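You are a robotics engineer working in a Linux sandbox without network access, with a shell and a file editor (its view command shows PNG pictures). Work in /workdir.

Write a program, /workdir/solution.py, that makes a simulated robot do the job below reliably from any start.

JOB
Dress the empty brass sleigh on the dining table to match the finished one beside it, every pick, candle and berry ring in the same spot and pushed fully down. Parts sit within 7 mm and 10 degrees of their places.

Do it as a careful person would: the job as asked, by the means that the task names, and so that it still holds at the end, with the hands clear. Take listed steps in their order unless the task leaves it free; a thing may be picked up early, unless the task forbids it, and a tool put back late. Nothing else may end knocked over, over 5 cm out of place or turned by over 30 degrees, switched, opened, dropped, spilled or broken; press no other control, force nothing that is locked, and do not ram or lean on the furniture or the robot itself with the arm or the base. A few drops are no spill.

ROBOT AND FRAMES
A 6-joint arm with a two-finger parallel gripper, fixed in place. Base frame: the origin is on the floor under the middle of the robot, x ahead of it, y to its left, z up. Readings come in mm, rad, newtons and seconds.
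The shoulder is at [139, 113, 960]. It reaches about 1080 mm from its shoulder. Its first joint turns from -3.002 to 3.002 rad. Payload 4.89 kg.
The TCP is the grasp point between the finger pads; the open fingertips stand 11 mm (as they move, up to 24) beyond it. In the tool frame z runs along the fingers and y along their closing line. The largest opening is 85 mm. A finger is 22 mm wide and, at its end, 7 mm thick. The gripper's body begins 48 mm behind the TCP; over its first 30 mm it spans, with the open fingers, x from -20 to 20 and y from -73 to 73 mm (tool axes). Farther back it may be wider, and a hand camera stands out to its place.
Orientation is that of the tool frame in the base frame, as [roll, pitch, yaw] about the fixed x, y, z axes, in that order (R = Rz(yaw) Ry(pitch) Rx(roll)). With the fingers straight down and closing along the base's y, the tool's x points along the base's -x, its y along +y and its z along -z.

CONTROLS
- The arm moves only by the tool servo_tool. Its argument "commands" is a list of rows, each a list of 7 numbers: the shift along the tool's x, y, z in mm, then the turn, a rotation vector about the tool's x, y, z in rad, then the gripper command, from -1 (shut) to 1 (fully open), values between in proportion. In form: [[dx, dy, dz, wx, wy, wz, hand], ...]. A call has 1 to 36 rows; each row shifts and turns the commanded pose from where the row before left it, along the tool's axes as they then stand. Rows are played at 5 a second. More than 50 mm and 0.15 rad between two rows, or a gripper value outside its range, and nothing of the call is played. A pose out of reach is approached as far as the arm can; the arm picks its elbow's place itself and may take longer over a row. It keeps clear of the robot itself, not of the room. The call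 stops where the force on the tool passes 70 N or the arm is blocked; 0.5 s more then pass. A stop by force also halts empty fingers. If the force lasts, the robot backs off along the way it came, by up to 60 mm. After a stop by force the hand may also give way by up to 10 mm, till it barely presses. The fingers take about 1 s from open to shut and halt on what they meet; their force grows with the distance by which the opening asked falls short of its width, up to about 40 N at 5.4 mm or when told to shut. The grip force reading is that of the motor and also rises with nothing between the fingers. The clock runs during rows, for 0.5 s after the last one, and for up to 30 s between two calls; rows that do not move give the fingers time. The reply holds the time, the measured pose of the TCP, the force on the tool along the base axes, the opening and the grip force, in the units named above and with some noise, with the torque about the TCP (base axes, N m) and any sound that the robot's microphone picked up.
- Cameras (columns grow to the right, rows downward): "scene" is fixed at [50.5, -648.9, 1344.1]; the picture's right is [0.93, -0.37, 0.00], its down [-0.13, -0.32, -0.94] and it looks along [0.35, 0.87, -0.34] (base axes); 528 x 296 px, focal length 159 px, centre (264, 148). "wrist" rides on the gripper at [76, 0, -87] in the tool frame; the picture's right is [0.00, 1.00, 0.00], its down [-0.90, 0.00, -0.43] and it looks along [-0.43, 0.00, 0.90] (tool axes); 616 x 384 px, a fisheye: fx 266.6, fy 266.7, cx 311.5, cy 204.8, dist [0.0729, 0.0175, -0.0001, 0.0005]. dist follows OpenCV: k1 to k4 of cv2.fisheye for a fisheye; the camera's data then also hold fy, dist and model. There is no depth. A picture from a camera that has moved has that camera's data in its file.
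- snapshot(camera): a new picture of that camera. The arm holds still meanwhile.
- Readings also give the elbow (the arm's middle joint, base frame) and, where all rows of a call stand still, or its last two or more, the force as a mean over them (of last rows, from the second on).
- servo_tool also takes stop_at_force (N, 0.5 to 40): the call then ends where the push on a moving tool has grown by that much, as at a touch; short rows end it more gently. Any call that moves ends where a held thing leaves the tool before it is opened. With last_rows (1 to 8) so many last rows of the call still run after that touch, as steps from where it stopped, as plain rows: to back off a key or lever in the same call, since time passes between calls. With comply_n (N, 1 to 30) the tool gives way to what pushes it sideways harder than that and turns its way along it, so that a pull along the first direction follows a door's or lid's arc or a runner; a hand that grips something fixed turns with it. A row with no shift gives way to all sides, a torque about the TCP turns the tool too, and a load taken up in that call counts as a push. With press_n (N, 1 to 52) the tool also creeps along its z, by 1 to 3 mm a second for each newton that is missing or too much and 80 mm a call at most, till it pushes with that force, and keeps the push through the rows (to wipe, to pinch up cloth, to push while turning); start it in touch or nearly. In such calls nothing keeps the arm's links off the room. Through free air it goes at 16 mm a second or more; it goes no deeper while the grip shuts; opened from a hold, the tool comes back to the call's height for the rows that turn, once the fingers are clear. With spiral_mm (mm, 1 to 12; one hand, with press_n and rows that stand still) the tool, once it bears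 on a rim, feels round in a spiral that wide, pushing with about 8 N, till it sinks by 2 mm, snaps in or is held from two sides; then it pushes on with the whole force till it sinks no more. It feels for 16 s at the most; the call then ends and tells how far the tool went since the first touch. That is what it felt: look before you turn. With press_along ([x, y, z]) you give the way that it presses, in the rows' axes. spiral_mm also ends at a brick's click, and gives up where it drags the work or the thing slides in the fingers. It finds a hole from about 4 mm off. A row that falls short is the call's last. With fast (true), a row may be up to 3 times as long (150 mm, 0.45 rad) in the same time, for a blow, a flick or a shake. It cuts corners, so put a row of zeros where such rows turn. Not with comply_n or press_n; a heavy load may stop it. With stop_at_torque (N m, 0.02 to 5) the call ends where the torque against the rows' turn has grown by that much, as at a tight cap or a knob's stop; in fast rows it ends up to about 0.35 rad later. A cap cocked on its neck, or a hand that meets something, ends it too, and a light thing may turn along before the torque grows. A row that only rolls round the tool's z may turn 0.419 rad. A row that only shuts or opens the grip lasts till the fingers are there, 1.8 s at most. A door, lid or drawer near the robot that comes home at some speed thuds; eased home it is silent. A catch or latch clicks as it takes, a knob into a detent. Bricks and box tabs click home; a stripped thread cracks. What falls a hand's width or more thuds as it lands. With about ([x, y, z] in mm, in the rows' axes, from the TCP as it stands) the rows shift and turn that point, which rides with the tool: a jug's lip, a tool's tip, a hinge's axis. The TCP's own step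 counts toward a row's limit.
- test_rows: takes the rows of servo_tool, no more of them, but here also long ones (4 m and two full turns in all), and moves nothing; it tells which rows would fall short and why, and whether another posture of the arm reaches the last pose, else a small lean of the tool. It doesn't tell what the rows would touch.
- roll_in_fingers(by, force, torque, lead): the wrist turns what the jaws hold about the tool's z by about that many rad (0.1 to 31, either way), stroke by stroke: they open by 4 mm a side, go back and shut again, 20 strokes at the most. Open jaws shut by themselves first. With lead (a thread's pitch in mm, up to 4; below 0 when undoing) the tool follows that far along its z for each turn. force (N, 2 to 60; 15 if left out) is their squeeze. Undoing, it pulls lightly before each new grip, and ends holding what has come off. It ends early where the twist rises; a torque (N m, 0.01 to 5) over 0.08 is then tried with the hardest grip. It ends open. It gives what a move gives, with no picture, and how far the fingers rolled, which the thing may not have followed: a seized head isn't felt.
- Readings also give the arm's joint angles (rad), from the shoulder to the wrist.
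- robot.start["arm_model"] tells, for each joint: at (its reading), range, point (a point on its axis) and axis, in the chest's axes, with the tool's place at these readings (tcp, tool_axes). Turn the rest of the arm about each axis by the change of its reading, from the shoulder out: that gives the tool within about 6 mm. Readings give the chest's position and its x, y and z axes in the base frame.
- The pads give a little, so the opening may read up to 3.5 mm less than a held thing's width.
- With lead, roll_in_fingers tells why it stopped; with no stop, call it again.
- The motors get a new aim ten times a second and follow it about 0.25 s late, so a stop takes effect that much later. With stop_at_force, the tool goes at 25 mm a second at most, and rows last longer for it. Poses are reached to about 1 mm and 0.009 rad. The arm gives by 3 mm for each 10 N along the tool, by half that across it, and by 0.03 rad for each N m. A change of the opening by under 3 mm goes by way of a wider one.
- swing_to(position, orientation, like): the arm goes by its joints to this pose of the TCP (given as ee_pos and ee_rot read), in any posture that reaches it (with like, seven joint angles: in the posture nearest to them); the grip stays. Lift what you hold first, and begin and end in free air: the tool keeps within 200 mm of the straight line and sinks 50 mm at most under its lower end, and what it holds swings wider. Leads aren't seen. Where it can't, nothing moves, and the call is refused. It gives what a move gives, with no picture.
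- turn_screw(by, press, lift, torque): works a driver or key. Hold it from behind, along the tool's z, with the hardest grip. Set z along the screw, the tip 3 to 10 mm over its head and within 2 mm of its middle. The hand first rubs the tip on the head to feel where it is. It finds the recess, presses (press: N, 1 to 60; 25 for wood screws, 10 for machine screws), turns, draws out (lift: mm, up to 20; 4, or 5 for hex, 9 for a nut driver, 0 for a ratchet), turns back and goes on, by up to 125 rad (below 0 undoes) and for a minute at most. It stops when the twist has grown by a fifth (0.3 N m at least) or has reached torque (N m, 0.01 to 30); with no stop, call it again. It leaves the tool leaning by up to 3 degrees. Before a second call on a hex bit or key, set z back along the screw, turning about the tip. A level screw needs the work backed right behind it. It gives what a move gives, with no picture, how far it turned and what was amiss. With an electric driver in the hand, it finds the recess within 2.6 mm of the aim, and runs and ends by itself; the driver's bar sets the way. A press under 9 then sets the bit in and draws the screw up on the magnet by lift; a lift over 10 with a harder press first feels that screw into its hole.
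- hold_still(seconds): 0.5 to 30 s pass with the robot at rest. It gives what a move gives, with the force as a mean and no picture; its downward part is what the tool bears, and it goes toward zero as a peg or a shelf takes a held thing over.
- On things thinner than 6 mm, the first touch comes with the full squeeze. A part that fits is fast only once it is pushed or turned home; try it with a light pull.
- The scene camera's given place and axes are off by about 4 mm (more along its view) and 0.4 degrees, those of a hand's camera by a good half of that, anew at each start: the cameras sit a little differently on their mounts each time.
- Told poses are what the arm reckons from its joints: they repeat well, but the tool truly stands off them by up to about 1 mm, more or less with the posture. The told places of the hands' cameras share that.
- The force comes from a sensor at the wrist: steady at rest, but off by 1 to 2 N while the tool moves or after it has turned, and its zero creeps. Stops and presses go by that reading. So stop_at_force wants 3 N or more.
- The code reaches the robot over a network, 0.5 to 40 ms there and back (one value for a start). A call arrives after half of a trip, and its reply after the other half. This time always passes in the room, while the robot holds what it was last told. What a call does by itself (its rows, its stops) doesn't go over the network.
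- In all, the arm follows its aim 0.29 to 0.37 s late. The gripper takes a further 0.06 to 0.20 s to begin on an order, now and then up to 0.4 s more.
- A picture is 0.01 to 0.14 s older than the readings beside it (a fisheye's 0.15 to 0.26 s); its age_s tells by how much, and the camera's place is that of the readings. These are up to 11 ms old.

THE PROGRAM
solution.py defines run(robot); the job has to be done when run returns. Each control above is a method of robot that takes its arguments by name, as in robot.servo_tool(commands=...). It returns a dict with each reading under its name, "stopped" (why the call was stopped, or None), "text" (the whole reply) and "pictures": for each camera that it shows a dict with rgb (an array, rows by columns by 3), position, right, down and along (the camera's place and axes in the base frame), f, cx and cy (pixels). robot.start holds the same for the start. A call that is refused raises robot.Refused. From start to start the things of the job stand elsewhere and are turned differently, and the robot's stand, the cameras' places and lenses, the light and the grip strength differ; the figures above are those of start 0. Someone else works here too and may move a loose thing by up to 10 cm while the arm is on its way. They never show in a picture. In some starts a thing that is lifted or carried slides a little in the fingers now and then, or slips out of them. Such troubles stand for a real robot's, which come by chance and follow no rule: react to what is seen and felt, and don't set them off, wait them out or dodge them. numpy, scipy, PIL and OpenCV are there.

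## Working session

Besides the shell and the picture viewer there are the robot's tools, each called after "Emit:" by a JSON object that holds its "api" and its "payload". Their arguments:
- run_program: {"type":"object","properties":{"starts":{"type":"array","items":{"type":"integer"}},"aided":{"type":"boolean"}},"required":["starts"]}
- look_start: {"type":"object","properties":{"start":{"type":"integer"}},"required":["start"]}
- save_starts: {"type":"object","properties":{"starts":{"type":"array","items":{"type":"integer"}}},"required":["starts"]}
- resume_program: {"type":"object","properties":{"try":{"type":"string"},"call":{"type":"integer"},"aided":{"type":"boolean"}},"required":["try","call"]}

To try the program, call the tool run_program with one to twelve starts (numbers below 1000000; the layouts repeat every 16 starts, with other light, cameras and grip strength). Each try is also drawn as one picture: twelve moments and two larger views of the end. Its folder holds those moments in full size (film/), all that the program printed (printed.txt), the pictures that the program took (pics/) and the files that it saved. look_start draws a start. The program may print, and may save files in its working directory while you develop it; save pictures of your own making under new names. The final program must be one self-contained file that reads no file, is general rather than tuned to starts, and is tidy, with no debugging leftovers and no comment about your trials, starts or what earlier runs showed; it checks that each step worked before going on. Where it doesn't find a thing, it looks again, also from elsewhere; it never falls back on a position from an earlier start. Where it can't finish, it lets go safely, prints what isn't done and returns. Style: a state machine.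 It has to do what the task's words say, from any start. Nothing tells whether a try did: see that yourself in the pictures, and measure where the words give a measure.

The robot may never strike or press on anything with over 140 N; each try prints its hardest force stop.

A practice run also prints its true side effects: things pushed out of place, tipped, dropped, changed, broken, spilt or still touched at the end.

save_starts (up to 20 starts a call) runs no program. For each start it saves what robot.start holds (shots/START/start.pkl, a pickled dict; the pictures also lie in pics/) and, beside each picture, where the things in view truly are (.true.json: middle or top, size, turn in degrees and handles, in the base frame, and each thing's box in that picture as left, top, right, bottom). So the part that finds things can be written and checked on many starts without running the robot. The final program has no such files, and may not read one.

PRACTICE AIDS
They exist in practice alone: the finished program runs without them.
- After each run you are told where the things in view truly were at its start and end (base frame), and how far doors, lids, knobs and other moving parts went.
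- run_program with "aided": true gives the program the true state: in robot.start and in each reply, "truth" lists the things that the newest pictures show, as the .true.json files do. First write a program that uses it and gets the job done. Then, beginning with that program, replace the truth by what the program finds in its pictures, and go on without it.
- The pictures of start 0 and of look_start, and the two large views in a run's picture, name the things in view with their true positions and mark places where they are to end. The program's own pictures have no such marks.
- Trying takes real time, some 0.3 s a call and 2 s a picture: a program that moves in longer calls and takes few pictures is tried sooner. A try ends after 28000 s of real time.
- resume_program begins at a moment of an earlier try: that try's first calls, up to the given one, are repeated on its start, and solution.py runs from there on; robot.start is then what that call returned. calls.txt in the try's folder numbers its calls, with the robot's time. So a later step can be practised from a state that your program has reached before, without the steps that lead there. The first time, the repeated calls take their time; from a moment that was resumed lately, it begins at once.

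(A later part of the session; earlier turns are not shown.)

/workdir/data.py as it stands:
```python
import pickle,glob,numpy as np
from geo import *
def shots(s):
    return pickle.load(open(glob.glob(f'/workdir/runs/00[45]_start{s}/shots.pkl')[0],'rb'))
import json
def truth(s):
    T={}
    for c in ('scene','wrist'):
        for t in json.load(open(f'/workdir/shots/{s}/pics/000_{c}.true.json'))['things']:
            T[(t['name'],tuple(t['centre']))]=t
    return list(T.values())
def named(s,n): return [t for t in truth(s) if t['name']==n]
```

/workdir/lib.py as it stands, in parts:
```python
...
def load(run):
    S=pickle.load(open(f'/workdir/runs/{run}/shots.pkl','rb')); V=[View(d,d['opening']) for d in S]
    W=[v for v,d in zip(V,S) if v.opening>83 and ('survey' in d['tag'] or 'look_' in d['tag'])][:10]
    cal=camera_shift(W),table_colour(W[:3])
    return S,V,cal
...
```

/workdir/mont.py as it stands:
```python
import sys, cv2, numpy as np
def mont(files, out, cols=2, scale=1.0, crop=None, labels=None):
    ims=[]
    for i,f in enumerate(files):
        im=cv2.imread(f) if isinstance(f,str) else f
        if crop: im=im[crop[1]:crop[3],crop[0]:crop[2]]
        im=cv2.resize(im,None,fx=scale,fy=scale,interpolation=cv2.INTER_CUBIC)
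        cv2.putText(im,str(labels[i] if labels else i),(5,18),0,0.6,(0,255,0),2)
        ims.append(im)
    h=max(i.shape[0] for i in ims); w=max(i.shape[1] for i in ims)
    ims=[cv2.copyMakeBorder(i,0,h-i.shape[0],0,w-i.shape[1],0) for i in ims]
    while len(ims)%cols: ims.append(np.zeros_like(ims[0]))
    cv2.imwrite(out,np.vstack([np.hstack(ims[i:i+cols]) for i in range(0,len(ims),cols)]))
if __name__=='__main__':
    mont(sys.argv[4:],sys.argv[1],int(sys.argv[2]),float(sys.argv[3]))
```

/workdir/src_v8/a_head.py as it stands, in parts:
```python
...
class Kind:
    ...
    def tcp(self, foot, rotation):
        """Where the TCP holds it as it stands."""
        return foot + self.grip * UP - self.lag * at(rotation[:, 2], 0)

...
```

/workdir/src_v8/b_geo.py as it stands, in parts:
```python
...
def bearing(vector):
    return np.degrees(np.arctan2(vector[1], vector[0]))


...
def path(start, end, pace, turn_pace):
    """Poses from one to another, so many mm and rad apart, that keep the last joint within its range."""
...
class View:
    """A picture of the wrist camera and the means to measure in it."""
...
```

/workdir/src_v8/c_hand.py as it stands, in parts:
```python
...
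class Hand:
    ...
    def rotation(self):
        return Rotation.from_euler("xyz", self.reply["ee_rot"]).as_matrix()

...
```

Emit:
{"api": "run_program", "payload": {"starts": [200,201,202,203,204,205,206,207]}}

```text
start 200: the program ran to its end; ended at 650 s after 415 calls; force stops 0; side effects: none; picture: runs/030_start200/film.png
truly, at the start (base frame, mm): brass sleigh middle [904.0, -220.0, 822.0], turned -93.0 degrees; poinsettia pick middle [809.0, 70.0, 797.0], turned -90.0 degrees; berry spike middle [885.0, 185.0, 835.0], turned -90.0 degrees; berry spike middle [885.0, 35.0, 835.0], turned -90.0 degrees; snowy fir pick middle [960.0, 185.0, 842.0], turned -90.0 degrees; short taper middle [884.0, 111.0, 819.0], turned -90.0 degrees; short taper middle [959.0, 111.0, 819.0], turned -90.0 degrees; snowy fir pick middle [960.0, 35.0, 842.0], turned -90.0 degrees; candle cup middle [764.0, -33.0, 790.0], turned -91.0 degrees; candle cup middle [763.0, -100.0, 790.0], turned -91.0 degrees; cone pick middle [762.0, -167.0, 804.0], turned -91.0 degrees; ball pick middle [761.0, -234.0, 800.0], turned -91.0 degrees; ball pick middle [760.0, -301.0, 800.0], turned -91.0 degrees; reindeer pick middle [760.0, -369.0, 813.0], turned -91.0 degrees; berry ring middle [748.0, -489.0, 765.0], turned -24.0 degrees; berry ring middle [788.0, -552.0, 765.0], turned -116.0 degrees
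truly, at the end (base frame, mm): brass sleigh middle [904.0, -220.0, 822.0], turned -93.0 degrees; poinsettia pick middle [882.0, -95.0, 830.0], turned -93.0 degrees; poinsettia pick middle [874.0, -240.0, 830.0], turned -93.0 degrees; berry spike middle [933.0, -195.0, 868.0], turned -133.0 degrees; berry spike middle [930.0, -243.0, 868.0], turned -120.0 degrees; snowy fir pick middle [938.0, -99.0, 874.0], turned -77.0 degrees; short taper middle [927.0, -291.0, 881.0], turned -114.0 degrees; short taper middle [936.0, -147.0, 881.0], turned -106.0 degrees; snowy fir pick middle [924.0, -341.0, 875.0], turned -164.0 degrees; candle cup middle [936.0, -147.0, 822.0], turned -113.0 degrees; candle cup middle [927.0, -291.0, 822.0], turned -93.0 degrees; cone pick middle [877.0, -192.0, 836.0], turned -97.0 degrees; ball pick middle [880.0, -144.0, 832.0], turned -33.0 degrees; ball pick middle [872.0, -288.0, 832.0], turned -147.0 degrees; reindeer pick middle [869.0, -337.0, 846.0], turned -94.0 degrees; berry ring middle [934.0, -146.0, 852.0], turned 19.0 degrees
The sleigh is dressed.

start 201: the program ran to its end; ended at 861 s after 500 calls; force stops 0; side effects: none; picture: runs/030_start201/film.png
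truly, at the start (base frame, mm): brass sleigh middle [799.0, -346.0, 822.0], turned -86.0 degrees; poinsettia pick middle [653.0, 75.0, 797.0], turned -85.0 degrees; poinsettia pick middle [660.0, -5.0, 797.0], turned -85.0 degrees; berry spike middle [726.0, 115.0, 835.0], turned -85.0 degrees; berry spike middle [739.0, -33.0, 835.0], turned -85.0 degrees; snowy fir pick middle [801.0, 122.0, 842.0], turned -85.0 degrees; short taper middle [732.0, 42.0, 819.0], turned -85.0 degrees; short taper middle [806.0, 48.0, 819.0], turned -85.0 degrees; snowy fir pick middle [814.0, -27.0, 842.0], turned -85.0 degrees; candle cup middle [662.0, -109.0, 790.0], turned -87.0 degrees; candle cup middle [666.0, -176.0, 790.0], turned -87.0 degrees; cone pick middle [669.0, -242.0, 804.0], turned -87.0 degrees; ball pick middle [672.0, -309.0, 800.0], turned -87.0 degrees; ball pick middle [676.0, -376.0, 800.0], turned -87.0 degrees; reindeer pick middle [679.0, -445.0, 813.0], turned -87.0 degrees; berry ring middle [682.0, -577.0, 765.0], turned -83.0 degrees
truly, at the end (base frame, mm): brass sleigh middle [799.0, -346.0, 822.0], turned -86.0 degrees; poinsettia pick middle [762.0, -226.0, 830.0], turned -86.0 degrees; poinsettia pick middle [772.0, -369.0, 830.0], turned -83.0 degrees; berry spike middle [827.0, -319.0, 868.0], turned -128.0 degrees; berry spike middle [829.0, -366.0, 868.0], turned -114.0 degrees; snowy fir pick middle [816.0, -222.0, 875.0], turned -71.0 degrees; short taper middle [832.0, -414.0, 881.0], turned -110.0 degrees; short taper middle [820.0, -270.0, 881.0], turned -95.0 degrees; snowy fir pick middle [835.0, -461.0, 874.0], turned -158.0 degrees; candle cup middle [821.0, -270.0, 822.0], turned -107.0 degrees; candle cup middle [832.0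, -413.0, 822.0], turned -139.0 degrees; cone pick middle [769.0, -322.0, 836.0], turned -92.0 degrees; ball pick middle [765.0, -274.0, 832.0], turned -31.0 degrees; ball pick middle [776.0, -417.0, 832.0], turned -142.0 degrees; reindeer pick middle [779.0, -466.0, 845.0], turned -87.0 degrees; berry ring middle [819.0, -270.0, 852.0], turned 133.0 degrees
The sleigh is dressed.

start 202: the program ran to its end; ended at 638 s after 409 calls; force stops 0; side effects: none; picture: runs/030_start202/film.png
truly, at the start (base frame, mm): brass sleigh middle [854.0, -340.0, 822.0], turned -98.0 degrees; poinsettia pick middle [751.0, 75.0, 797.0], turned -98.0 degrees; poinsettia pick middle [739.0, -4.0, 797.0], turned -98.0 degrees; berry spike middle [831.0, 98.0, 835.0], turned -98.0 degrees; berry spike middle [809.0, -50.0, 835.0], turned -98.0 degrees; snowy fir pick middle [905.0, 87.0, 842.0], turned -98.0 degrees; short taper middle [819.0, 25.0, 819.0], turned -98.0 degrees; short taper middle [893.0, 14.0, 819.0], turned -98.0 degrees; snowy fir pick middle [883.0, -61.0, 842.0], turned -98.0 degrees; candle cup middle [728.0, -121.0, 790.0], turned -90.0 degrees; candle cup middle [728.0, -188.0, 790.0], turned -90.0 degrees; cone pick middle [728.0, -255.0, 804.0], turned -90.0 degrees; ball pick middle [728.0, -322.0, 800.0], turned -90.0 degrees; ball pick middle [728.0, -389.0, 800.0], turned -90.0 degrees; reindeer pick middle [729.0, -458.0, 813.0], turned -90.0 degrees; berry ring middle [717.0, -530.0, 765.0], turned -28.0 degrees
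truly, at the end (base frame, mm): brass sleigh middle [854.0, -340.0, 822.0], turned -98.0 degrees; poinsettia pick middle [843.0, -214.0, 830.0], turned -98.0 degrees; poinsettia pick middle [824.0, -357.0, 830.0], turned -97.0 degrees; berry spike middle [885.0, -318.0, 868.0], turned -149.0 degrees; berry spike middle [878.0, -364.0, 868.0], turned -137.0 degrees; snowy fir pick middle [900.0, -223.0, 874.0], turned -93.0 degrees; short taper middle [872.0, -411.0, 881.0], turned -155.0 degrees; short taper middle [892.0, -269.0, 881.0], turned -161.0 degrees; snowy fir pick middle [864.0, -460.0, 875.0], turned 176.0 degrees; candle cup middle [891.0, -269.0, 822.0], turned -117.0 degrees; candle cup middle [872.0, -412.0, 822.0], turned -144.0 degrees; cone pick middle [829.0, -309.0, 836.0], turned -104.0 degrees; ball pick middle [836.0, -261.0, 832.0], turned -40.0 degrees; ball pick middle [817.0, -404.0, 832.0], turned -154.0 degrees; reindeer pick middle [810.0, -453.0, 845.0], turned -98.0 degrees; berry ring middle [891.0, -269.0, 852.0], turned -38.0 degrees
The sleigh is dressed.

start 203: the program ran to its end; ended at 791 s after 468 calls; force stops 0; side effects: none; picture: runs/030_start203/film.png
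truly, at the start (base frame, mm): brass sleigh middle [838.0, -238.0, 822.0], turned -95.0 degrees; poinsettia pick middle [705.0, 101.0, 797.0], turned -86.0 degrees; poinsettia pick middle [711.0, 21.0, 797.0], turned -86.0 degrees; berry spike middle [779.0, 141.0, 835.0], turned -86.0 degrees; berry spike middle [788.0, -9.0, 835.0], turned -86.0 degrees; snowy fir pick middle [853.0, 146.0, 842.0], turned -86.0 degrees; short taper middle [783.0, 67.0, 819.0], turned -86.0 degrees; short taper middle [858.0, 72.0, 819.0], turned -86.0 degrees; snowy fir pick middle [864.0, -4.0, 842.0], turned -86.0 degrees; candle cup middle [704.0, -93.0, 790.0], turned -87.0 degrees; candle cup middle [707.0, -160.0, 790.0], turned -87.0 degrees; cone pick middle [710.0, -227.0, 804.0], turned -87.0 degrees; ball pick middle [713.0, -293.0, 800.0], turned -87.0 degrees; ball pick middle [716.0, -360.0, 800.0], turned -87.0 degrees; reindeer pick middle [720.0, -429.0, 813.0], turned -87.0 degrees; berry ring middle [848.0, -462.0, 765.0], turned 84.0 degrees
truly, at the end (base frame, mm): brass sleigh middle [838.0, -238.0, 822.0], turned -95.0 degrees; poinsettia pick middle [820.0, -113.0, 830.0], turned -95.0 degrees; poinsettia pick middle [808.0, -256.0, 830.0], turned -95.0 degrees; berry spike middle [870.0, -215.0, 868.0], turned -131.0 degrees; berry spike middle [864.0, -260.0, 868.0], turned -116.0 degrees; snowy fir pick middle [878.0, -120.0, 874.0], turned -76.0 degrees; short taper middle [861.0, -310.0, 881.0], turned -122.0 degrees; short taper middle [870.0, -164.0, 881.0], turned -105.0 degrees; snowy fir pick middle [856.0, -357.0, 874.0], turned 174.0 degrees; candle cup middle [872.0, -165.0, 823.0], turned -103.0 degrees; candle cup middle [860.0,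 -309.0, 822.0], turned -107.0 degrees; cone pick middle [812.0, -209.0, 836.0], turned -90.0 degrees; ball pick middle [816.0, -161.0, 832.0], turned -27.0 degrees; ball pick middle [804.0, -304.0, 832.0], turned -141.0 degrees; reindeer pick middle [800.0, -353.0, 845.0], turned -95.0 degrees; berry ring middle [870.0, -164.0, 852.0], turned -153.0 degrees
The sleigh is dressed.

start 204: the program ran to its end; ended at 3200 s after 1992 calls; force stops 0; side effects: sl navy on the floor; sl gold on the floor; picture: runs/030_start204/film.png
truly, at the start (base frame, mm): brass sleigh middle [838.0, -239.0, 822.0], turned -85.0 degrees; poinsettia pick middle [692.0, 130.0, 797.0], turned -89.0 degrees; poinsettia pick middle [694.0, 50.0, 797.0], turned -89.0 degrees; berry spike middle [767.0, 165.0, 835.0], turned -89.0 degrees; berry spike middle [770.0, 16.0, 835.0], turned -89.0 degrees; snowy fir pick middle [842.0, 167.0, 842.0], turned -89.0 degrees; short taper middle [768.0, 91.0, 819.0], turned -89.0 degrees; short taper middle [843.0, 93.0, 819.0], turned -89.0 degrees; snowy fir pick middle [846.0, 17.0, 842.0], turned -89.0 degrees; candle cup middle [720.0, -83.0, 790.0], turned -90.0 degrees; candle cup middle [720.0, -150.0, 790.0], turned -90.0 degrees; cone pick middle [720.0, -217.0, 804.0], turned -90.0 degrees; ball pick middle [720.0, -284.0, 800.0], turned -90.0 degrees; ball pick middle [720.0, -351.0, 800.0], turned -90.0 degrees; reindeer pick middle [720.0, -419.0, 813.0], turned -90.0 degrees; berry ring middle [756.0, -496.0, 765.0], turned -100.0 degrees
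truly, at the end (base frame, mm): brass sleigh middle [899.0, -239.0, 822.0], turned -99.0 degrees; poinsettia pick middle [889.0, -113.0, 830.0], turned -99.0 degrees; poinsettia pick middle [868.0, -256.0, 830.0], turned -100.0 degrees; berry spike middle [933.0, -217.0, 868.0], turned -144.0 degrees; berry spike middle [925.0, -266.0, 868.0], turned -125.0 degrees; snowy fir pick middle [947.0, -124.0, 874.0], turned -84.0 degrees; short taper middle [916.0, -311.0, 881.0], turned -122.0 degrees; short taper middle [937.0, -169.0, 881.0], turned -111.0 degrees; snowy fir pick middle [906.0, -361.0, 874.0], turned -174.0 degrees; candle cup middle [937.0, -169.0, 822.0], turned -111.0 degrees; candle cup middle [916.0, -312.0, 822.0], turned -98.0 degrees; cone pick middle [700.0, -507.0, 783.0], turned -39.0 degrees; ball pick middle [208.0, -777.0, 13.0], turned 52.0 degrees; ball pick middle [317.0, -239.0, 13.0], turned 54.0 degrees; reindeer pick middle [852.0, -352.0, 845.0], turned -113.0 degrees; berry ring middle [937.0, -168.0, 852.0], turned -126.0 degrees
Not done: the cone in hole 4.
Not done: the blue ball in hole 5.
Not done: the gold ball in hole 2.

start 205: the program ran to its end; ended at 745 s after 473 calls; force stops 0; side effects: none; picture: runs/030_start205/film.png
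truly, at the start (base frame, mm): brass sleigh middle [830.0, -240.0, 822.0], turned 95.0 degrees; poinsettia pick middle [668.0, 147.0, 797.0], turned -85.0 degrees; poinsettia pick middle [675.0, 68.0, 797.0], turned -85.0 degrees; berry spike middle [741.0, 188.0, 835.0], turned -85.0 degrees; berry spike middle [753.0, 39.0, 835.0], turned -85.0 degrees; snowy fir pick middle [816.0, 194.0, 842.0], turned -85.0 degrees; short taper middle [746.0, 114.0, 819.0], turned -85.0 degrees; short taper middle [821.0, 120.0, 819.0], turned -85.0 degrees; snowy fir pick middle [829.0, 44.0, 842.0], turned -85.0 degrees; candle cup middle [673.0, -42.0, 790.0], turned -85.0 degrees; candle cup middle [679.0, -109.0, 790.0], turned -85.0 degrees; cone pick middle [684.0, -175.0, 804.0], turned -85.0 degrees; ball pick middle [690.0, -242.0, 800.0], turned -85.0 degrees; ball pick middle [695.0, -309.0, 800.0], turned -85.0 degrees; reindeer pick middle [701.0, -377.0, 813.0], turned -85.0 degrees; berry ring middle [670.0, -445.0, 765.0], turned -90.0 degrees
truly, at the end (base frame, mm): brass sleigh middle [830.0, -240.0, 822.0], turned 95.0 degrees; poinsettia pick middle [869.0, -360.0, 830.0], turned 94.0 degrees; poinsettia pick middle [856.0, -216.0, 830.0], turned 96.0 degrees; berry spike middle [805.0, -269.0, 868.0], turned -116.0 degrees; berry spike middle [800.0, -220.0, 868.0], turned -105.0 degrees; snowy fir pick middle [814.0, -365.0, 874.0], turned -163.0 degrees; short taper middle [796.0, -174.0, 881.0], turned -114.0 degrees; short taper middle [809.0, -317.0, 881.0], turned -101.0 degrees; snowy fir pick middle [793.0, -124.0, 875.0], turned -55.0 degrees; candle cup middle [809.0, -317.0, 822.0], turned -110.0 degrees; candle cup middle [796.0,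 -174.0, 822.0], turned -89.0 degrees; cone pick middle [860.0, -264.0, 836.0], turned -93.0 degrees; ball pick middle [865.0, -312.0, 832.0], turned -134.0 degrees; ball pick middle [851.0, -168.0, 832.0], turned -118.0 degrees; reindeer pick middle [846.0, -119.0, 846.0], turned 96.0 degrees; berry ring middle [808.0, -317.0, 852.0], turned -95.0 degrees
The sleigh is dressed.

start 206: the program ran to its end; ended at 614 s after 408 calls; force stops 0; side effects: none; picture: runs/030_start206/film.png
truly, at the start (base frame, mm): brass sleigh middle [784.0, -303.0, 822.0], turned -88.0 degrees; poinsettia pick middle [646.0, 54.0, 797.0], turned -87.0 degrees; poinsettia pick middle [649.0, -26.0, 797.0], turned -87.0 degrees; berry spike middle [720.0, 92.0, 835.0], turned -87.0 degrees; berry spike middle [726.0, -58.0, 835.0], turned -87.0 degrees; snowy fir pick middle [795.0, 95.0, 842.0], turned -87.0 degrees; short taper middle [722.0, 18.0, 819.0], turned -87.0 degrees; short taper middle [797.0, 21.0, 819.0], turned -87.0 degrees; snowy fir pick middle [802.0, -55.0, 842.0], turned -87.0 degrees; candle cup middle [655.0, -162.0, 790.0], turned -89.0 degrees; candle cup middle [656.0, -229.0, 790.0], turned -89.0 degrees; cone pick middle [658.0, -296.0, 804.0], turned -89.0 degrees; ball pick middle [659.0, -363.0, 800.0], turned -89.0 degrees; ball pick middle [660.0, -430.0, 800.0], turned -89.0 degrees; reindeer pick middle [661.0, -499.0, 813.0], turned -89.0 degrees; berry ring middle [614.0, -580.0, 765.0], turned -179.0 degrees
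truly, at the end (base frame, mm): brass sleigh middle [784.0, -303.0, 822.0], turned -88.0 degrees; poinsettia pick middle [752.0, -181.0, 830.0], turned -88.0 degrees; poinsettia pick middle [756.0, -325.0, 830.0], turned -88.0 degrees; berry spike middle [813.0, -276.0, 868.0], turned -127.0 degrees; berry spike middle [812.0, -321.0, 868.0], turned -112.0 degrees; snowy fir pick middle [810.0, -177.0, 874.0], turned -71.0 degrees; short taper middle [814.0, -371.0, 881.0], turned -105.0 degrees; short taper middle [810.0, -226.0, 881.0], turned -99.0 degrees; snowy fir pick middle [814.0, -421.0, 875.0], turned -158.0 degrees; candle cup middle [809.0, -227.0, 822.0], turned -95.0 degrees; candle cup middle [814.0, -371.0, 822.0], turned -85.0 degrees; cone pick middle [755.0, -276.0, 836.0], turned -85.0 degrees; ball pick middle [753.0, -228.0, 832.0], turned -22.0 degrees; ball pick middle [758.0, -372.0, 832.0], turned -136.0 degrees; reindeer pick middle [759.0, -422.0, 846.0], turned -89.0 degrees; berry ring middle [809.0, -226.0, 852.0], turned -136.0 degrees
The sleigh is dressed.

start 207: the program ran to its end; ended at 1025 s after 606 calls; force stops 0; side effects: sl cup on the floor; picture: runs/030_start207/film.png
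truly, at the start (base frame, mm): brass sleigh middle [830.0, -253.0, 822.0], turned -88.0 degrees; poinsettia pick middle [707.0, 94.0, 797.0], turned -89.0 degrees; poinsettia pick middle [708.0, 14.0, 797.0], turned -89.0 degrees; berry spike middle [782.0, 129.0, 835.0], turned -89.0 degrees; berry spike middle [783.0, -21.0, 835.0], turned -89.0 degrees; snowy fir pick middle [857.0, 129.0, 842.0], turned -89.0 degrees; short taper middle [782.0, 55.0, 819.0], turned -89.0 degrees; snowy fir pick middle [859.0, -20.0, 842.0], turned -89.0 degrees; candle cup middle [641.0, 6.0, 790.0], turned -90.0 degrees; candle cup middle [641.0, -61.0, 790.0], turned -90.0 degrees; cone pick middle [641.0, -128.0, 804.0], turned -90.0 degrees; ball pick middle [641.0, -195.0, 800.0], turned -90.0 degrees; ball pick middle [642.0, -262.0, 800.0], turned -90.0 degrees; reindeer pick middle [642.0, -331.0, 813.0], turned -90.0 degrees; berry ring middle [674.0, -475.0, 765.0], turned -78.0 degrees; berry ring middle [691.0, -560.0, 765.0], turned 47.0 degrees
truly, at the end (base frame, mm): brass sleigh middle [830.0, -253.0, 822.0], turned -88.0 degrees; poinsettia pick middle [798.0, -131.0, 830.0], turned -89.0 degrees; poinsettia pick middle [802.0, -275.0, 830.0], turned -89.0 degrees; berry spike middle [859.0, -227.0, 868.0], turned -127.0 degrees; berry spike middle [858.0, -273.0, 868.0], turned -113.0 degrees; snowy fir pick middle [854.0, -129.0, 874.0], turned -111.0 degrees; short taper middle [860.0, -322.0, 881.0], turned -125.0 degrees; short taper middle [857.0, 56.0, 819.0], turned -89.0 degrees; snowy fir pick middle [860.0, -370.0, 875.0], turned 177.0 degrees; candle cup middle [860.0, -321.0, 822.0], turned -120.0 degrees; candle cup middle [447.0, -476.0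, 13.0], turned 150.0 degrees; cone pick middle [801.0, -227.0, 836.0], turned -96.0 degrees; ball pick middle [799.0, -178.0, 832.0], turned -36.0 degrees; ball pick middle [803.0, -322.0, 832.0], turned -151.0 degrees; reindeer pick middle [805.0, -372.0, 846.0], turned -89.0 degrees; berry ring middle [674.0, -475.0, 765.0], turned -78.0 degrees
The candle cup has slipped out.
Trouble: there is no room to take the candle cup.
Trouble: there is no room to take the candle cup.
Trouble: there is no room to take the candle cup.
Trouble: there is no room to take the candle cup.
Trouble: there is no room to take the candle cup.
Trouble: there is no room to take the candle cup.
Trouble: there is no room to take the candle cup.
Trouble: there is no room to take the candle cup.
Trouble: there is no room to take the candle cup.
Trouble: there is no room to take the candle cup.
Trouble: there is no room to take the candle cup.
Trouble: there is no room to take the candle cup.
The taper has slipped out.
Not done: the candle cup in hole 11.
Not done: the taper in hole 11.
Not done: the berry ring in hole 11.
```

View /workdir/runs/030_start204/film.png

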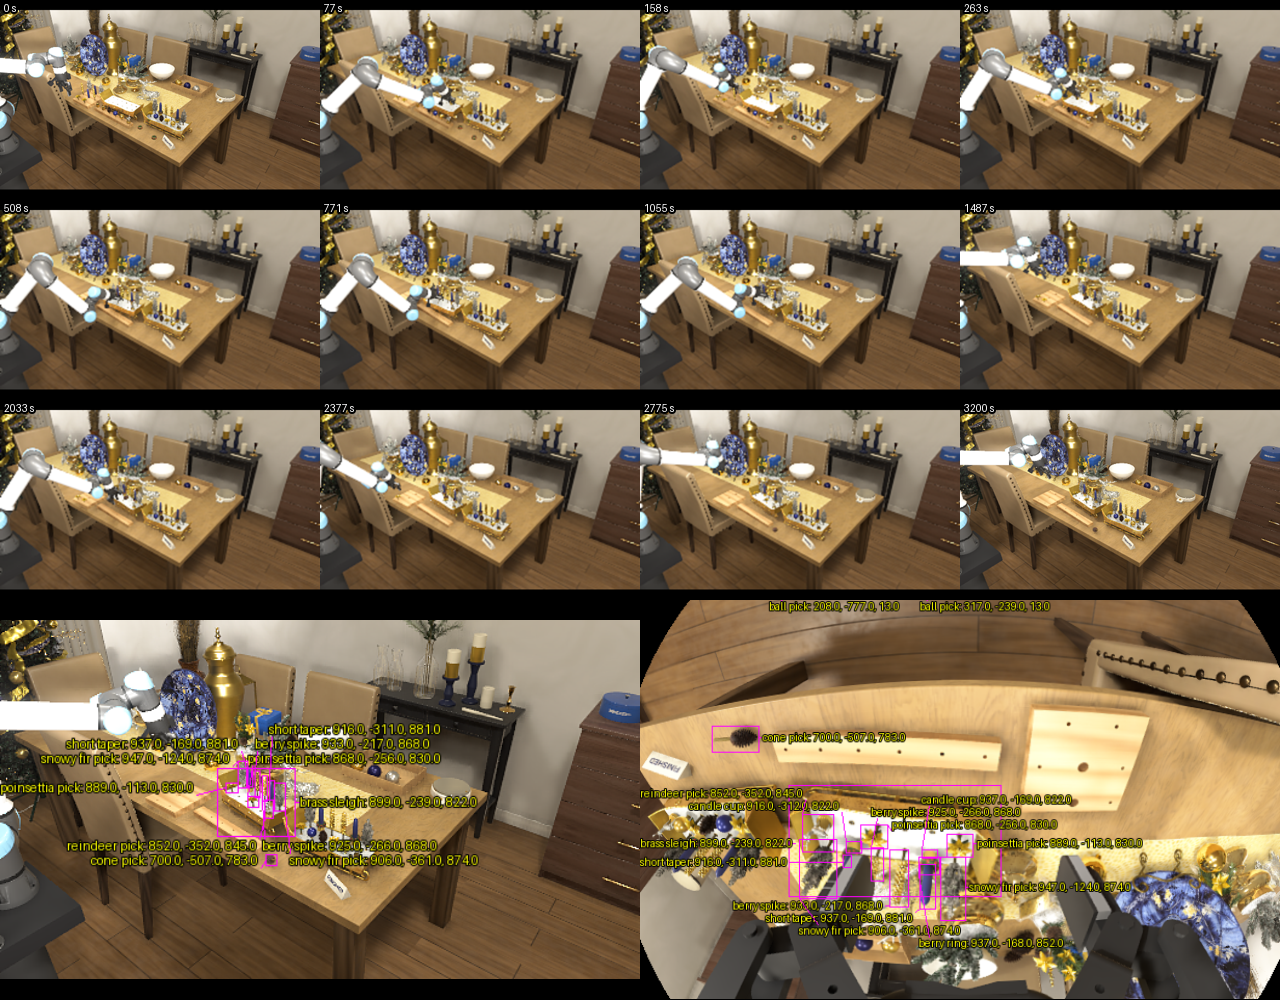

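```bash
cd /workdir; ls runs/030_start204 runs/030_start204/pics | head -30; ls runs/030_start204/pics | wc -l; head -5 runs/030_start204/calls.txt; cat runs/030_start204/pics/$(ls runs/030_start204/pics | grep json | sed -n 10p); df -h . | tail -1
```

```text
runs/030_start204:
calls.txt
film
film.png
pics
printed.txt
solution.py

runs/030_start204/pics:
000_scene.json
000_scene.png
000_wrist.json
000_wrist.png
006_wrist.json
006_wrist.png
008_wrist.json
008_wrist.png
011_wrist.json
011_wrist.png
013_wrist.json
013_wrist.png
016_wrist.json
016_wrist.png
018_wrist.json
018_wrist.png
020_wrist.json
020_wrist.png
023_wrist.json
023_wrist.png
025_wrist.json
1218
1 1.2 s servo_tool
2 2.5 s servo_tool
3 4.1 s servo_tool
4 5.8 s servo_tool
5 5.8 s snapshot
{"position": [690.7, 156.6, 1074.9], "right": [-0.0012, 1.0, -0.0006], "down": [0.761, 0.0012, 0.6487], "along": [0.6487, 0.0004, -0.761], "f": 266.6, "cx": 311.5, "cy": 204.8, "fy": 266.7, "dist": [0.0729, 0.0175, -0.0001, 0.0005], "model": "fisheye", "age_s": 0.174}/dev/vda        252G   16G   66G  20% /
```

```bash
cd /workdir; cat > pl.py <<'E'
from lib import *
from PIL import Image
def pics(run):
    out=[]
    T={int(l.split()[0]):float(l.split()[1]) for l in open(f'runs/{run}/calls.txt')}
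    for f in sorted(glob.glob(f'runs/{run}/pics/*_wrist.json'),key=lambda f:int(os.path.basename(f).split('_')[0])):
        d=json.load(open(f)); d['n']=int(os.path.basename(f).split('_')[0]); d['file']=f[:-5]+'.png'; out.append(d)
    return out,T
def view(d,opening=40):
    d=dict(d); d['rgb']=np.array(Image.open(d['file']).convert('RGB')); return View(d,opening)
E
cat > t81.py <<'E'
from pl import *
import sys
P,T=pics(sys.argv[1]); snaps=[l.split() for l in open(f'runs/{sys.argv[1]}/calls.txt') if 'snapshot' in l]
print(len(P),len(snaps))
a,b=int(sys.argv[2]),int(sys.argv[3])
for i,(d,s) in enumerate(zip(P[1:],snaps)):
    if a<=i<b:
        d['rgb']=None; v=View(d,40); print(i,d['n'],s[0],s[1],v.tcp.round(1),round(bearing(v.rotation[:,2])),round(np.degrees(np.arccos(-v.rotation[2,2]))))
E
python3 t81.py 030_start204 15 135
```

```text
608 607
15 47 39 56.1 [ 720.1 -147.1  865.8] 0 30
16 51 42 59.8 [ 720.3 -146.3  819.2] 0 30
17 58 48 67.5 [ 872.8 -301.6  899. ] 5 30
18 60 50 69.6 [ 872.2 -302.1  886.2] 5 30
19 68 56 78.8 [ 871.7 -302.6  878.1] 6 30
20 74 61 86.7 [719.3 -81.  864.7] 10 30
21 78 64 90.4 [721.  -78.4 819.9] 10 30
22 86 70 99.2 [ 859.5 -158.7  900.7] 5 30
23 88 72 101.3 [ 860.8 -158.9  886.6] 5 30
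24 95 78 110.3 [ 859.9 -158.5  878.9] 5 30
25 102 83 117.8 [767.8  93.9 910. ] 25 30
26 105 86 122.0 [768.6  93.1 849.8] 25 30
27 113 92 133.5 [ 872.4 -301.3  955.1] 5 30
28 115 94 135.4 [ 873.4 -300.8  941.3] 5 30
29 122 100 144.2 [ 873.7 -300.6  938.4] 5 30
30 128 105 154.2 [841.6  95.3 909.6] 14 30
31 132 108 158.3 [843.6  95.3 851. ] 14 30
32 139 114 169.9 [ 860.8 -158.5  956.2] 6 30
33 141 116 171.9 [ 859.5 -158.4  941.1] 6 30
34 148 122 180.8 [ 860.1 -156.3  939.7] 5 30
35 154 127 195.1 [ 735.  -643.5  832.2] -37 30
36 157 130 198.8 [ 730.2 -641.1  786.9] -37 30
37 164 136 208.4 [ 867.4 -303.1  985.2] 5 30
38 166 138 210.6 [ 868.5 -302.6  970.6] 5 30
39 173 144 222.6 [ 867.9 -302.5  901. ] 5 30
40 179 149 237.1 [ 758.1 -493.8  830.1] 22 30
41 182 152 240.6 [ 754.  -494.4  787.2] 22 30
42 189 158 250.4 [ 855.1 -159.7  984.5] 5 30
43 191 160 252.4 [ 854.4 -158.9  971.6] 5 30
44 198 166 264.6 [ 855.8 -159.5  900.7] 5 30
45 203 171 272.3 [769.1  17.7 945.6] 29 30
46 206 174 275.8 [768.5  15.6 900.7] 29 30
47 213 180 286.4 [ 869.3 -254.2  987.9] 6 30
48 215 182 288.4 [ 868.7 -254.6  974.9] 6 30
49 217 184 290.3 [ 866.5 -255.3  974.1] 6 30
50 224 190 299.7 [ 866.3 -256.3  960.6] 6 30
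51 229 195 308.2 [766.1 165.6 945.6] 37 30
52 233 198 311.8 [764.5 165.6 900.5] 37 30
53 239 204 324.9 [ 863.9 -205.3  987.7] 0 30
54 241 206 326.9 [ 864.5 -206.2  973.9] 0 30
55 244 208 328.8 [ 862.3 -206.4  972.7] 0 30
56 250 214 338.0 [ 860.7 -206.7  960.9] 0 30
57 255 219 345.9 [844.5  17.9 954.3] 33 30
58 259 222 350.6 [845.4  18.6 882.1] 33 30
59 265 228 363.8 [ 878.5 -350.1  968.7] -35 30
60 268 230 365.7 [ 877.5 -350.5  954.1] -35 30
61 274 236 374.7 [ 876.9 -351.9  942.5] -35 30
62 279 241 384.0 [842.6 168.7 954.7] 26 30
63 283 244 388.8 [843.2 168.4 881.4] 26 30
64 289 250 399.2 [ 854.4 -109.1  967.5] 46 30
65 291 252 401.1 [ 855.5 -110.8  953.3] 46 30
66 296 257 407.1 [ 856.9 -111.2  954.7] 46 30
67 303 263 416.5 [ 856.  -110.2  941. ] 45 30
68 308 268 426.7 [ 720.1 -413.6  897.4] 0 30
69 311 271 430.9 [ 722.2 -414.6  838. ] 0 30
70 318 277 438.4 [ 820.8 -355.5  920.4] 6 30
71 320 279 440.3 [ 820.8 -355.5  905.8] 6 30
72 326 285 449.5 [ 822.9 -355.8  897.1] 6 30
73 332 290 457.9 [ 719.3 -213.7  877.5] 0 30
74 335 293 461.7 [ 715.4 -210.3  828.1] 0 30
75 341 299 468.8 [ 802.5 -212.1  908.4] 6 30
76 343 301 470.9 [ 808.8 -212.3  894.6] 6 30
77 346 304 474.9 [ 801.9 -212.4  892.7] 9 41
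78 349 307 479.9 [ 815.  -212.4  892. ] 6 53
79 359 316 490.3 [ 814.5 -211.2  885.7] 6 53
80 362 319 493.2 [ 822.3 -211.5  885.6] 6 55
81 365 322 496.0 [ 824.2 -211.2  886.5] 6 55
82 368 325 498.7 [ 824.4 -211.4  885.7] 6 55
83 371 328 501.6 [ 825.9 -211.5  885.3] 6 55
84 374 331 504.4 [ 824.7 -211.1  885.8] 6 55
85 385 341 515.5 [ 825.  -211.   879.9] 6 55
86 388 344 518.4 [ 833.6 -210.2  880.9] 6 55
87 391 347 521.1 [ 835.5 -209.7  880.9] 6 55
88 394 350 523.8 [ 835.6 -209.8  880.6] 6 55
89 397 353 526.5 [ 835.7 -209.9  880.8] 6 55
90 400 356 529.2 [ 835.  -210.3  881.5] 6 55
91 411 366 540.2 [ 835.8 -209.7  880.4] 6 55
92 414 369 543.0 [ 835.9 -210.2  880.7] 6 55
93 417 372 545.7 [ 835.6 -209.8  880.5] 6 55
94 420 375 548.5 [ 835.6 -209.8  880.5] 6 55
95 423 378 551.3 [ 835.9 -210.   880.2] 6 55
96 426 381 554.1 [ 835.2 -210.8  881. ] 6 55
97 437 391 564.6 [ 835.9 -210.1  879.5] 6 55
98 440 394 567.4 [ 837.4 -210.1  879.4] 5 55
99 443 397 570.0 [ 836.6 -210.3  878.8] 5 55
100 446 400 572.8 [ 837.  -209.1  878.7] 6 55
101 449 403 575.5 [ 837.6 -209.8  878.9] 5 55
102 452 406 578.2 [ 837.6 -209.9  878.7] 6 55
103 462 416 589.1 [ 836.9 -209.   878.7] 5 55
104 465 419 591.9 [ 838.9 -210.1  878.7] 6 55
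105 469 422 594.5 [ 837.5 -209.9  878.8] 6 55
106 472 425 597.2 [ 837.7 -209.7  878.7] 5 55
107 475 428 599.9 [ 838.4 -209.1  878.7] 5 55
108 478 431 602.6 [ 838.1 -210.4  878.6] 6 55
109 488 441 613.1 [ 837.6 -209.8  878.4] 6 55
110 491 444 615.9 [ 838.2 -209.2  877.4] 5 55
111 494 447 618.7 [ 838.9 -210.1  878.5] 5 55
112 497 450 621.4 [ 838.7 -210.   878.4] 5 55
113 500 453 624.1 [ 837.5 -209.9  878.6] 5 55
114 504 456 626.8 [ 838.3 -209.2  878.2] 6 55
115 514 466 637.7 [ 838.4 -208.6  877.5] 6 55
116 517 469 640.6 [ 839.8 -210.   877.6] 5 55
117 520 472 643.3 [ 840.1 -209.   876.7] 6 55
118 523 475 646.1 [ 839.2 -208.7  877.1] 5 55
119 526 478 648.9 [ 839.6 -209.7  877.1] 6 55
120 529 481 651.7 [ 839.9 -209.   876.5] 6 55
121 540 491 662.2 [ 839.9 -208.9  877.5] 6 55
122 543 494 664.9 [ 840.2 -208.8  876.8] 5 55
123 546 497 667.7 [ 840.2 -209.7  876.2] 5 55
124 549 500 670.3 [ 840.2 -210.2  876.4] 6 55
125 552 503 673.1 [ 839.7 -209.8  876.8] 5 55
126 555 506 675.8 [ 840.5 -209.4  877. ] 6 55
127 561 512 682.1 [ 839.3 -208.5  876.5] 5 55
128 564 515 684.9 [ 840.7 -209.7  876.2] 5 55
129 567 518 687.7 [ 841.1 -209.4  876.2] 6 55
130 570 521 690.5 [ 840.3 -209.3  876. ] 6 55
131 573 524 693.0 [ 840.7 -209.7  876.7] 5 56
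132 577 527 695.8 [ 840.8 -209.4  875.8] 5 55
133 587 537 706.5 [ 840.2 -210.1  876.9] 6 55
134 590 540 709.2 [ 840.4 -210.5  876.7] 5 55
```

```bash
cd /workdir; cat > t82.py <<'E'
from pl import *
import sys
P,T=pics(sys.argv[1]); P=P[1:]
ims=[]
for i in map(int,sys.argv[2:]):
    v=view(P[i]); im=np.ascontiguousarray(v.rgb[::-1,::-1,::-1][20:330,130:490]); im=cv2.resize(im,None,fx=1.45,fy=1.45,interpolation=cv2.INTER_CUBIC); cv2.putText(im,str(i),(5,22),0,.8,(0,0,255),2); ims.append(im)
while len(ims)%3: ims.append(ims[0]*0)
cv2.imwrite('v/a.png',np.vstack([np.hstack(ims[k:k+3]) for k in range(0,len(ims),3)]))
E
python3 t82.py 030_start204 73 74 75 76 77 78 79 80 85
```

```text
(no output)
```

View /workdir/v/a.png

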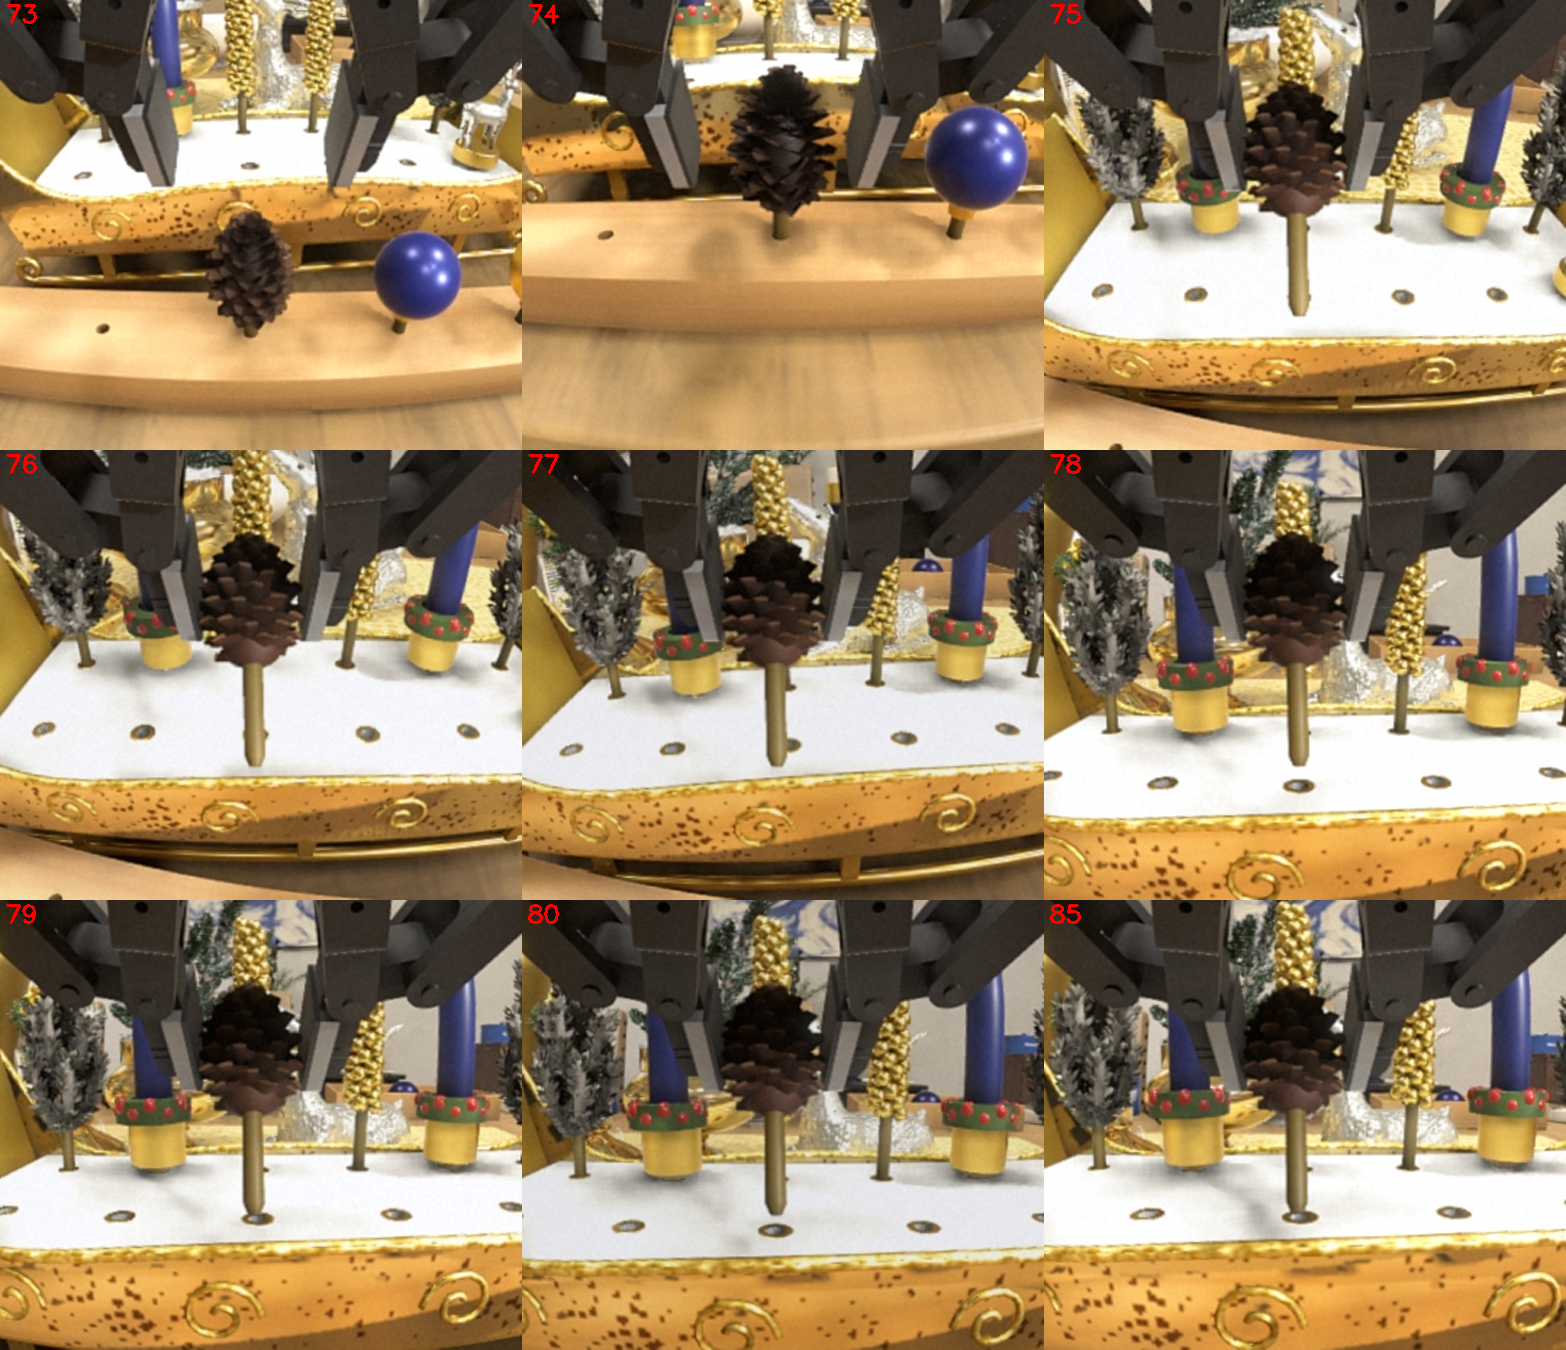

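```bash
cd /workdir; cat > t83.py <<'E'
from pl import *
import sys
P,T=pics(sys.argv[1]); snaps=[l.split() for l in open(f'runs/{sys.argv[1]}/calls.txt') if 'snapshot' in l]
a,b=int(sys.argv[2]),int(sys.argv[3]); last=None; skip=0
for i,(d,s) in enumerate(zip(P[1:],snaps)):
    d['rgb']=None; v=View(d,40); tilt=round(np.degrees(np.arccos(-v.rotation[2,2])))
    if a<=i<b and v.tcp[2]<935:
        if last is None or np.linalg.norm(v.tcp-last)>7 or i!=li+1: print(i,s[0],s[1],v.tcp.round(0),round(bearing(v.rotation[:,2])),tilt,end=' | '); last=v.tcp
        li=i
E
python3 t83.py 030_start204 130 700
```

```text
130 521 690.5 [ 840. -209.  876.] 6 55 | 171 685 851.4 [ 847. -208.  875.] 5 55 | 204 811 974.4 [ 854. -205.  874.] 5 55 | 212 846 1009.7 [ 839. -207.  879.] 5 55 | 217 868 1031.7 [ 840. -206.  871.] 5 55 | 218 872 1037.0 [ 854. -204.  879.] -2 56 | 219 876 1041.5 [ 856. -208.  887.] 2 55 | 221 880 1046.1 [ 881. -205.  889.] 2 55 | 222 883 1049.4 [ 888. -210.  889.] 2 55 | 223 892 1061.7 [ 893. -213.  893.] 0 55 | 449 1514 2309.7 [693.  52. 880.] 11 30 | 450 1517 2313.5 [687.  51. 834.] 11 30 | 451 1523 2322.0 [ 859. -253.  916.] 2 30 | 452 1525 2324.0 [ 860. -253.  901.] 1 30 | 461 1570 2380.5 [692. 129. 879.] 16 30 | 462 1573 2384.3 [686. 130. 834.] 16 30 | 463 1579 2394.6 [ 880. -111.  915.] 7 30 | 464 1581 2396.5 [ 879. -111.  901.] 7 30 | 465 1587 2405.7 [ 878. -110.  893.] 6 30 | 
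```

View /workdir/runs/030_start207/film.png

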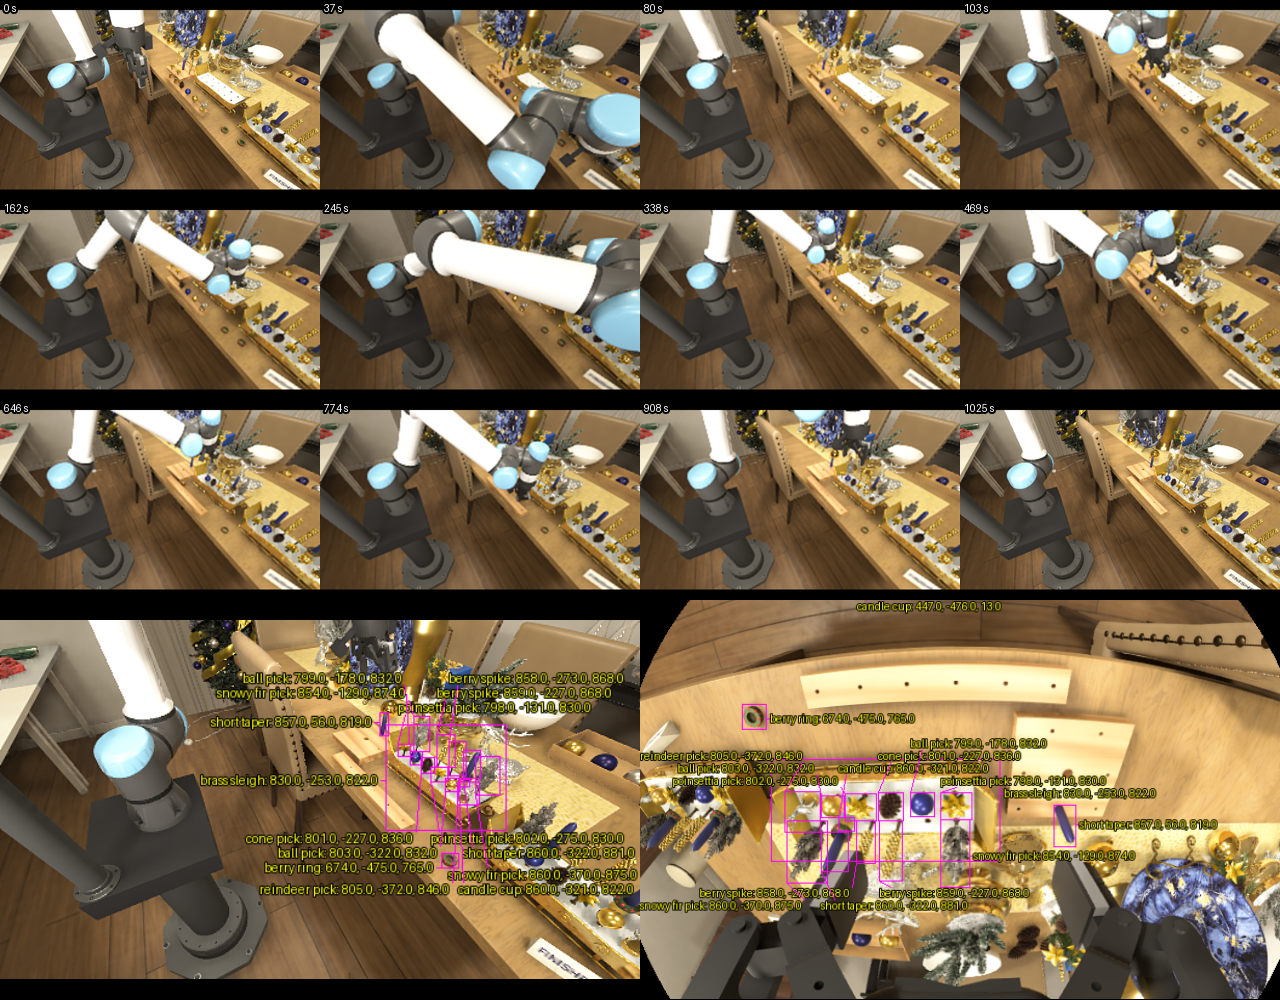

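```bash
cd /workdir; python3 t81.py 030_start207 15 45; sed -n 52,75p runs/030_start207/calls.txt | tr '\n' ';'; python3 t82.py 030_start207 20 21 22 23 24 25 32 33 34
```

```text
181 180
15 47 39 57.1 [642.  -62.7 864.8] 49 30
16 51 42 60.8 [643.  -59.8 819.5] 49 30
17 66 54 80.1 [ 640.8  -49.2 1079.6] -2 15
18 68 56 82.8 [ 642.5 -299.7 1078.9] 0 15
19 71 58 85.5 [ 642.2 -549.7 1079.9] 0 15
20 73 60 88.0 [ 779.7 -399.9 1011.8] 0 15
21 75 62 90.1 [ 779.1 -251.7 1010. ] 2 15
22 78 64 92.0 [ 780.5 -121.5 1009.9] 0 15
23 80 66 93.9 [ 780.5   -1.7 1010.9] 0 15
24 82 68 96.0 [ 780.   139.2 1009.3] 1 15
25 85 70 97.7 [ 765.8   34.9 1010. ] 19 15
26 87 72 99.4 [ 756.6  -42.7 1009.8] 21 19
27 89 74 101.3 [642.4 -93.6 979.4] 1 21
28 92 76 103.2 [ 642.3 -232.9  980. ] 1 15
29 94 78 106.1 [ 643.5 -535.5  980.9] -20 30
30 96 80 108.0 [ 603.1 -635.   939.2] 1 30
31 99 82 109.7 [ 671.9 -654.9 1001.2] -1 15
32 107 88 138.1 [642.    4.2 864.3] 41 30
33 110 91 141.6 [641.9   7.5 819.7] 41 30
34 117 97 150.5 [ 860.1 -321.1  900.7] 11 30
35 120 99 152.8 [ 861.1 -320.4  885.9] 11 30
36 127 105 162.2 [ 861.4 -319.6  878.7] 11 30
37 133 110 180.4 [783.5  54.3 908.8] 21 30
38 137 113 184.6 [783.9  55.4 850. ] 21 30
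39 148 123 199.8 [ 640.9  -49.5 1080.2] -2 15
40 150 125 202.5 [ 642.4 -300.1 1078.8] 2 15
41 152 127 205.2 [ 642.3 -549.7 1080.1] 2 15
42 155 129 207.7 [ 780.2 -401.1 1009.8] 0 15
43 157 131 209.8 [ 780.9 -251.9 1009.8] 0 15
44 159 133 211.7 [ 779.9 -121.1 1010.7] 1 15
52 77.7 s servo_tool;53 80.1 s servo_tool;54 80.1 s snapshot;55 82.8 s servo_tool;56 82.8 s snapshot;57 85.5 s servo_tool;58 85.5 s snapshot;59 88.0 s servo_tool;60 88.0 s snapshot;61 90.1 s servo_tool;62 90.1 s snapshot;63 92.0 s servo_tool;64 92.0 s snapshot;65 93.9 s servo_tool;66 93.9 s snapshot;67 96.0 s servo_tool;68 96.0 s snapshot;69 97.7 s servo_tool;70 97.7 s snapshot;71 99.3 s servo_tool;72 99.4 s snapshot;73 101.2 s servo_tool;74 101.3 s snapshot;75 103.2 s servo_tool;
```

```bash
cd /workdir; sed -n 39,53p runs/030_start207/calls.txt | tr '\n' ';'; cat > t84.py <<'E'
from pl import *
import sys
P,T=pics(sys.argv[1]); P=P[1:]
ims=[]
for i in map(int,sys.argv[2:]):
    v=view(P[i]); im=np.ascontiguousarray(v.rgb[::-1,::-1,::-1]); cv2.putText(im,str(i),(5,22),0,.8,(0,0,255),2); ims.append(im)
while len(ims)%2: ims.append(ims[0]*0)
cv2.imwrite('v/a.png',np.vstack([np.hstack(ims[k:k+2]) for k in range(0,len(ims),2)]))
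E
python3 t84.py 030_start207 15 16 17 18 27 28
```

```text
39 57.1 s snapshot;40 58.0 s servo_tool;41 60.8 s servo_tool;42 60.8 s snapshot;43 62.7 s servo_tool;44 64.4 s servo_tool;45 65.4 s servo_tool;46 67.7 s servo_tool;47 69.5 s servo_tool;48 71.2 s servo_tool;49 72.4 s servo_tool;50 74.1 s servo_tool;51 75.7 s servo_tool;52 77.7 s servo_tool;53 80.1 s servo_tool;
```

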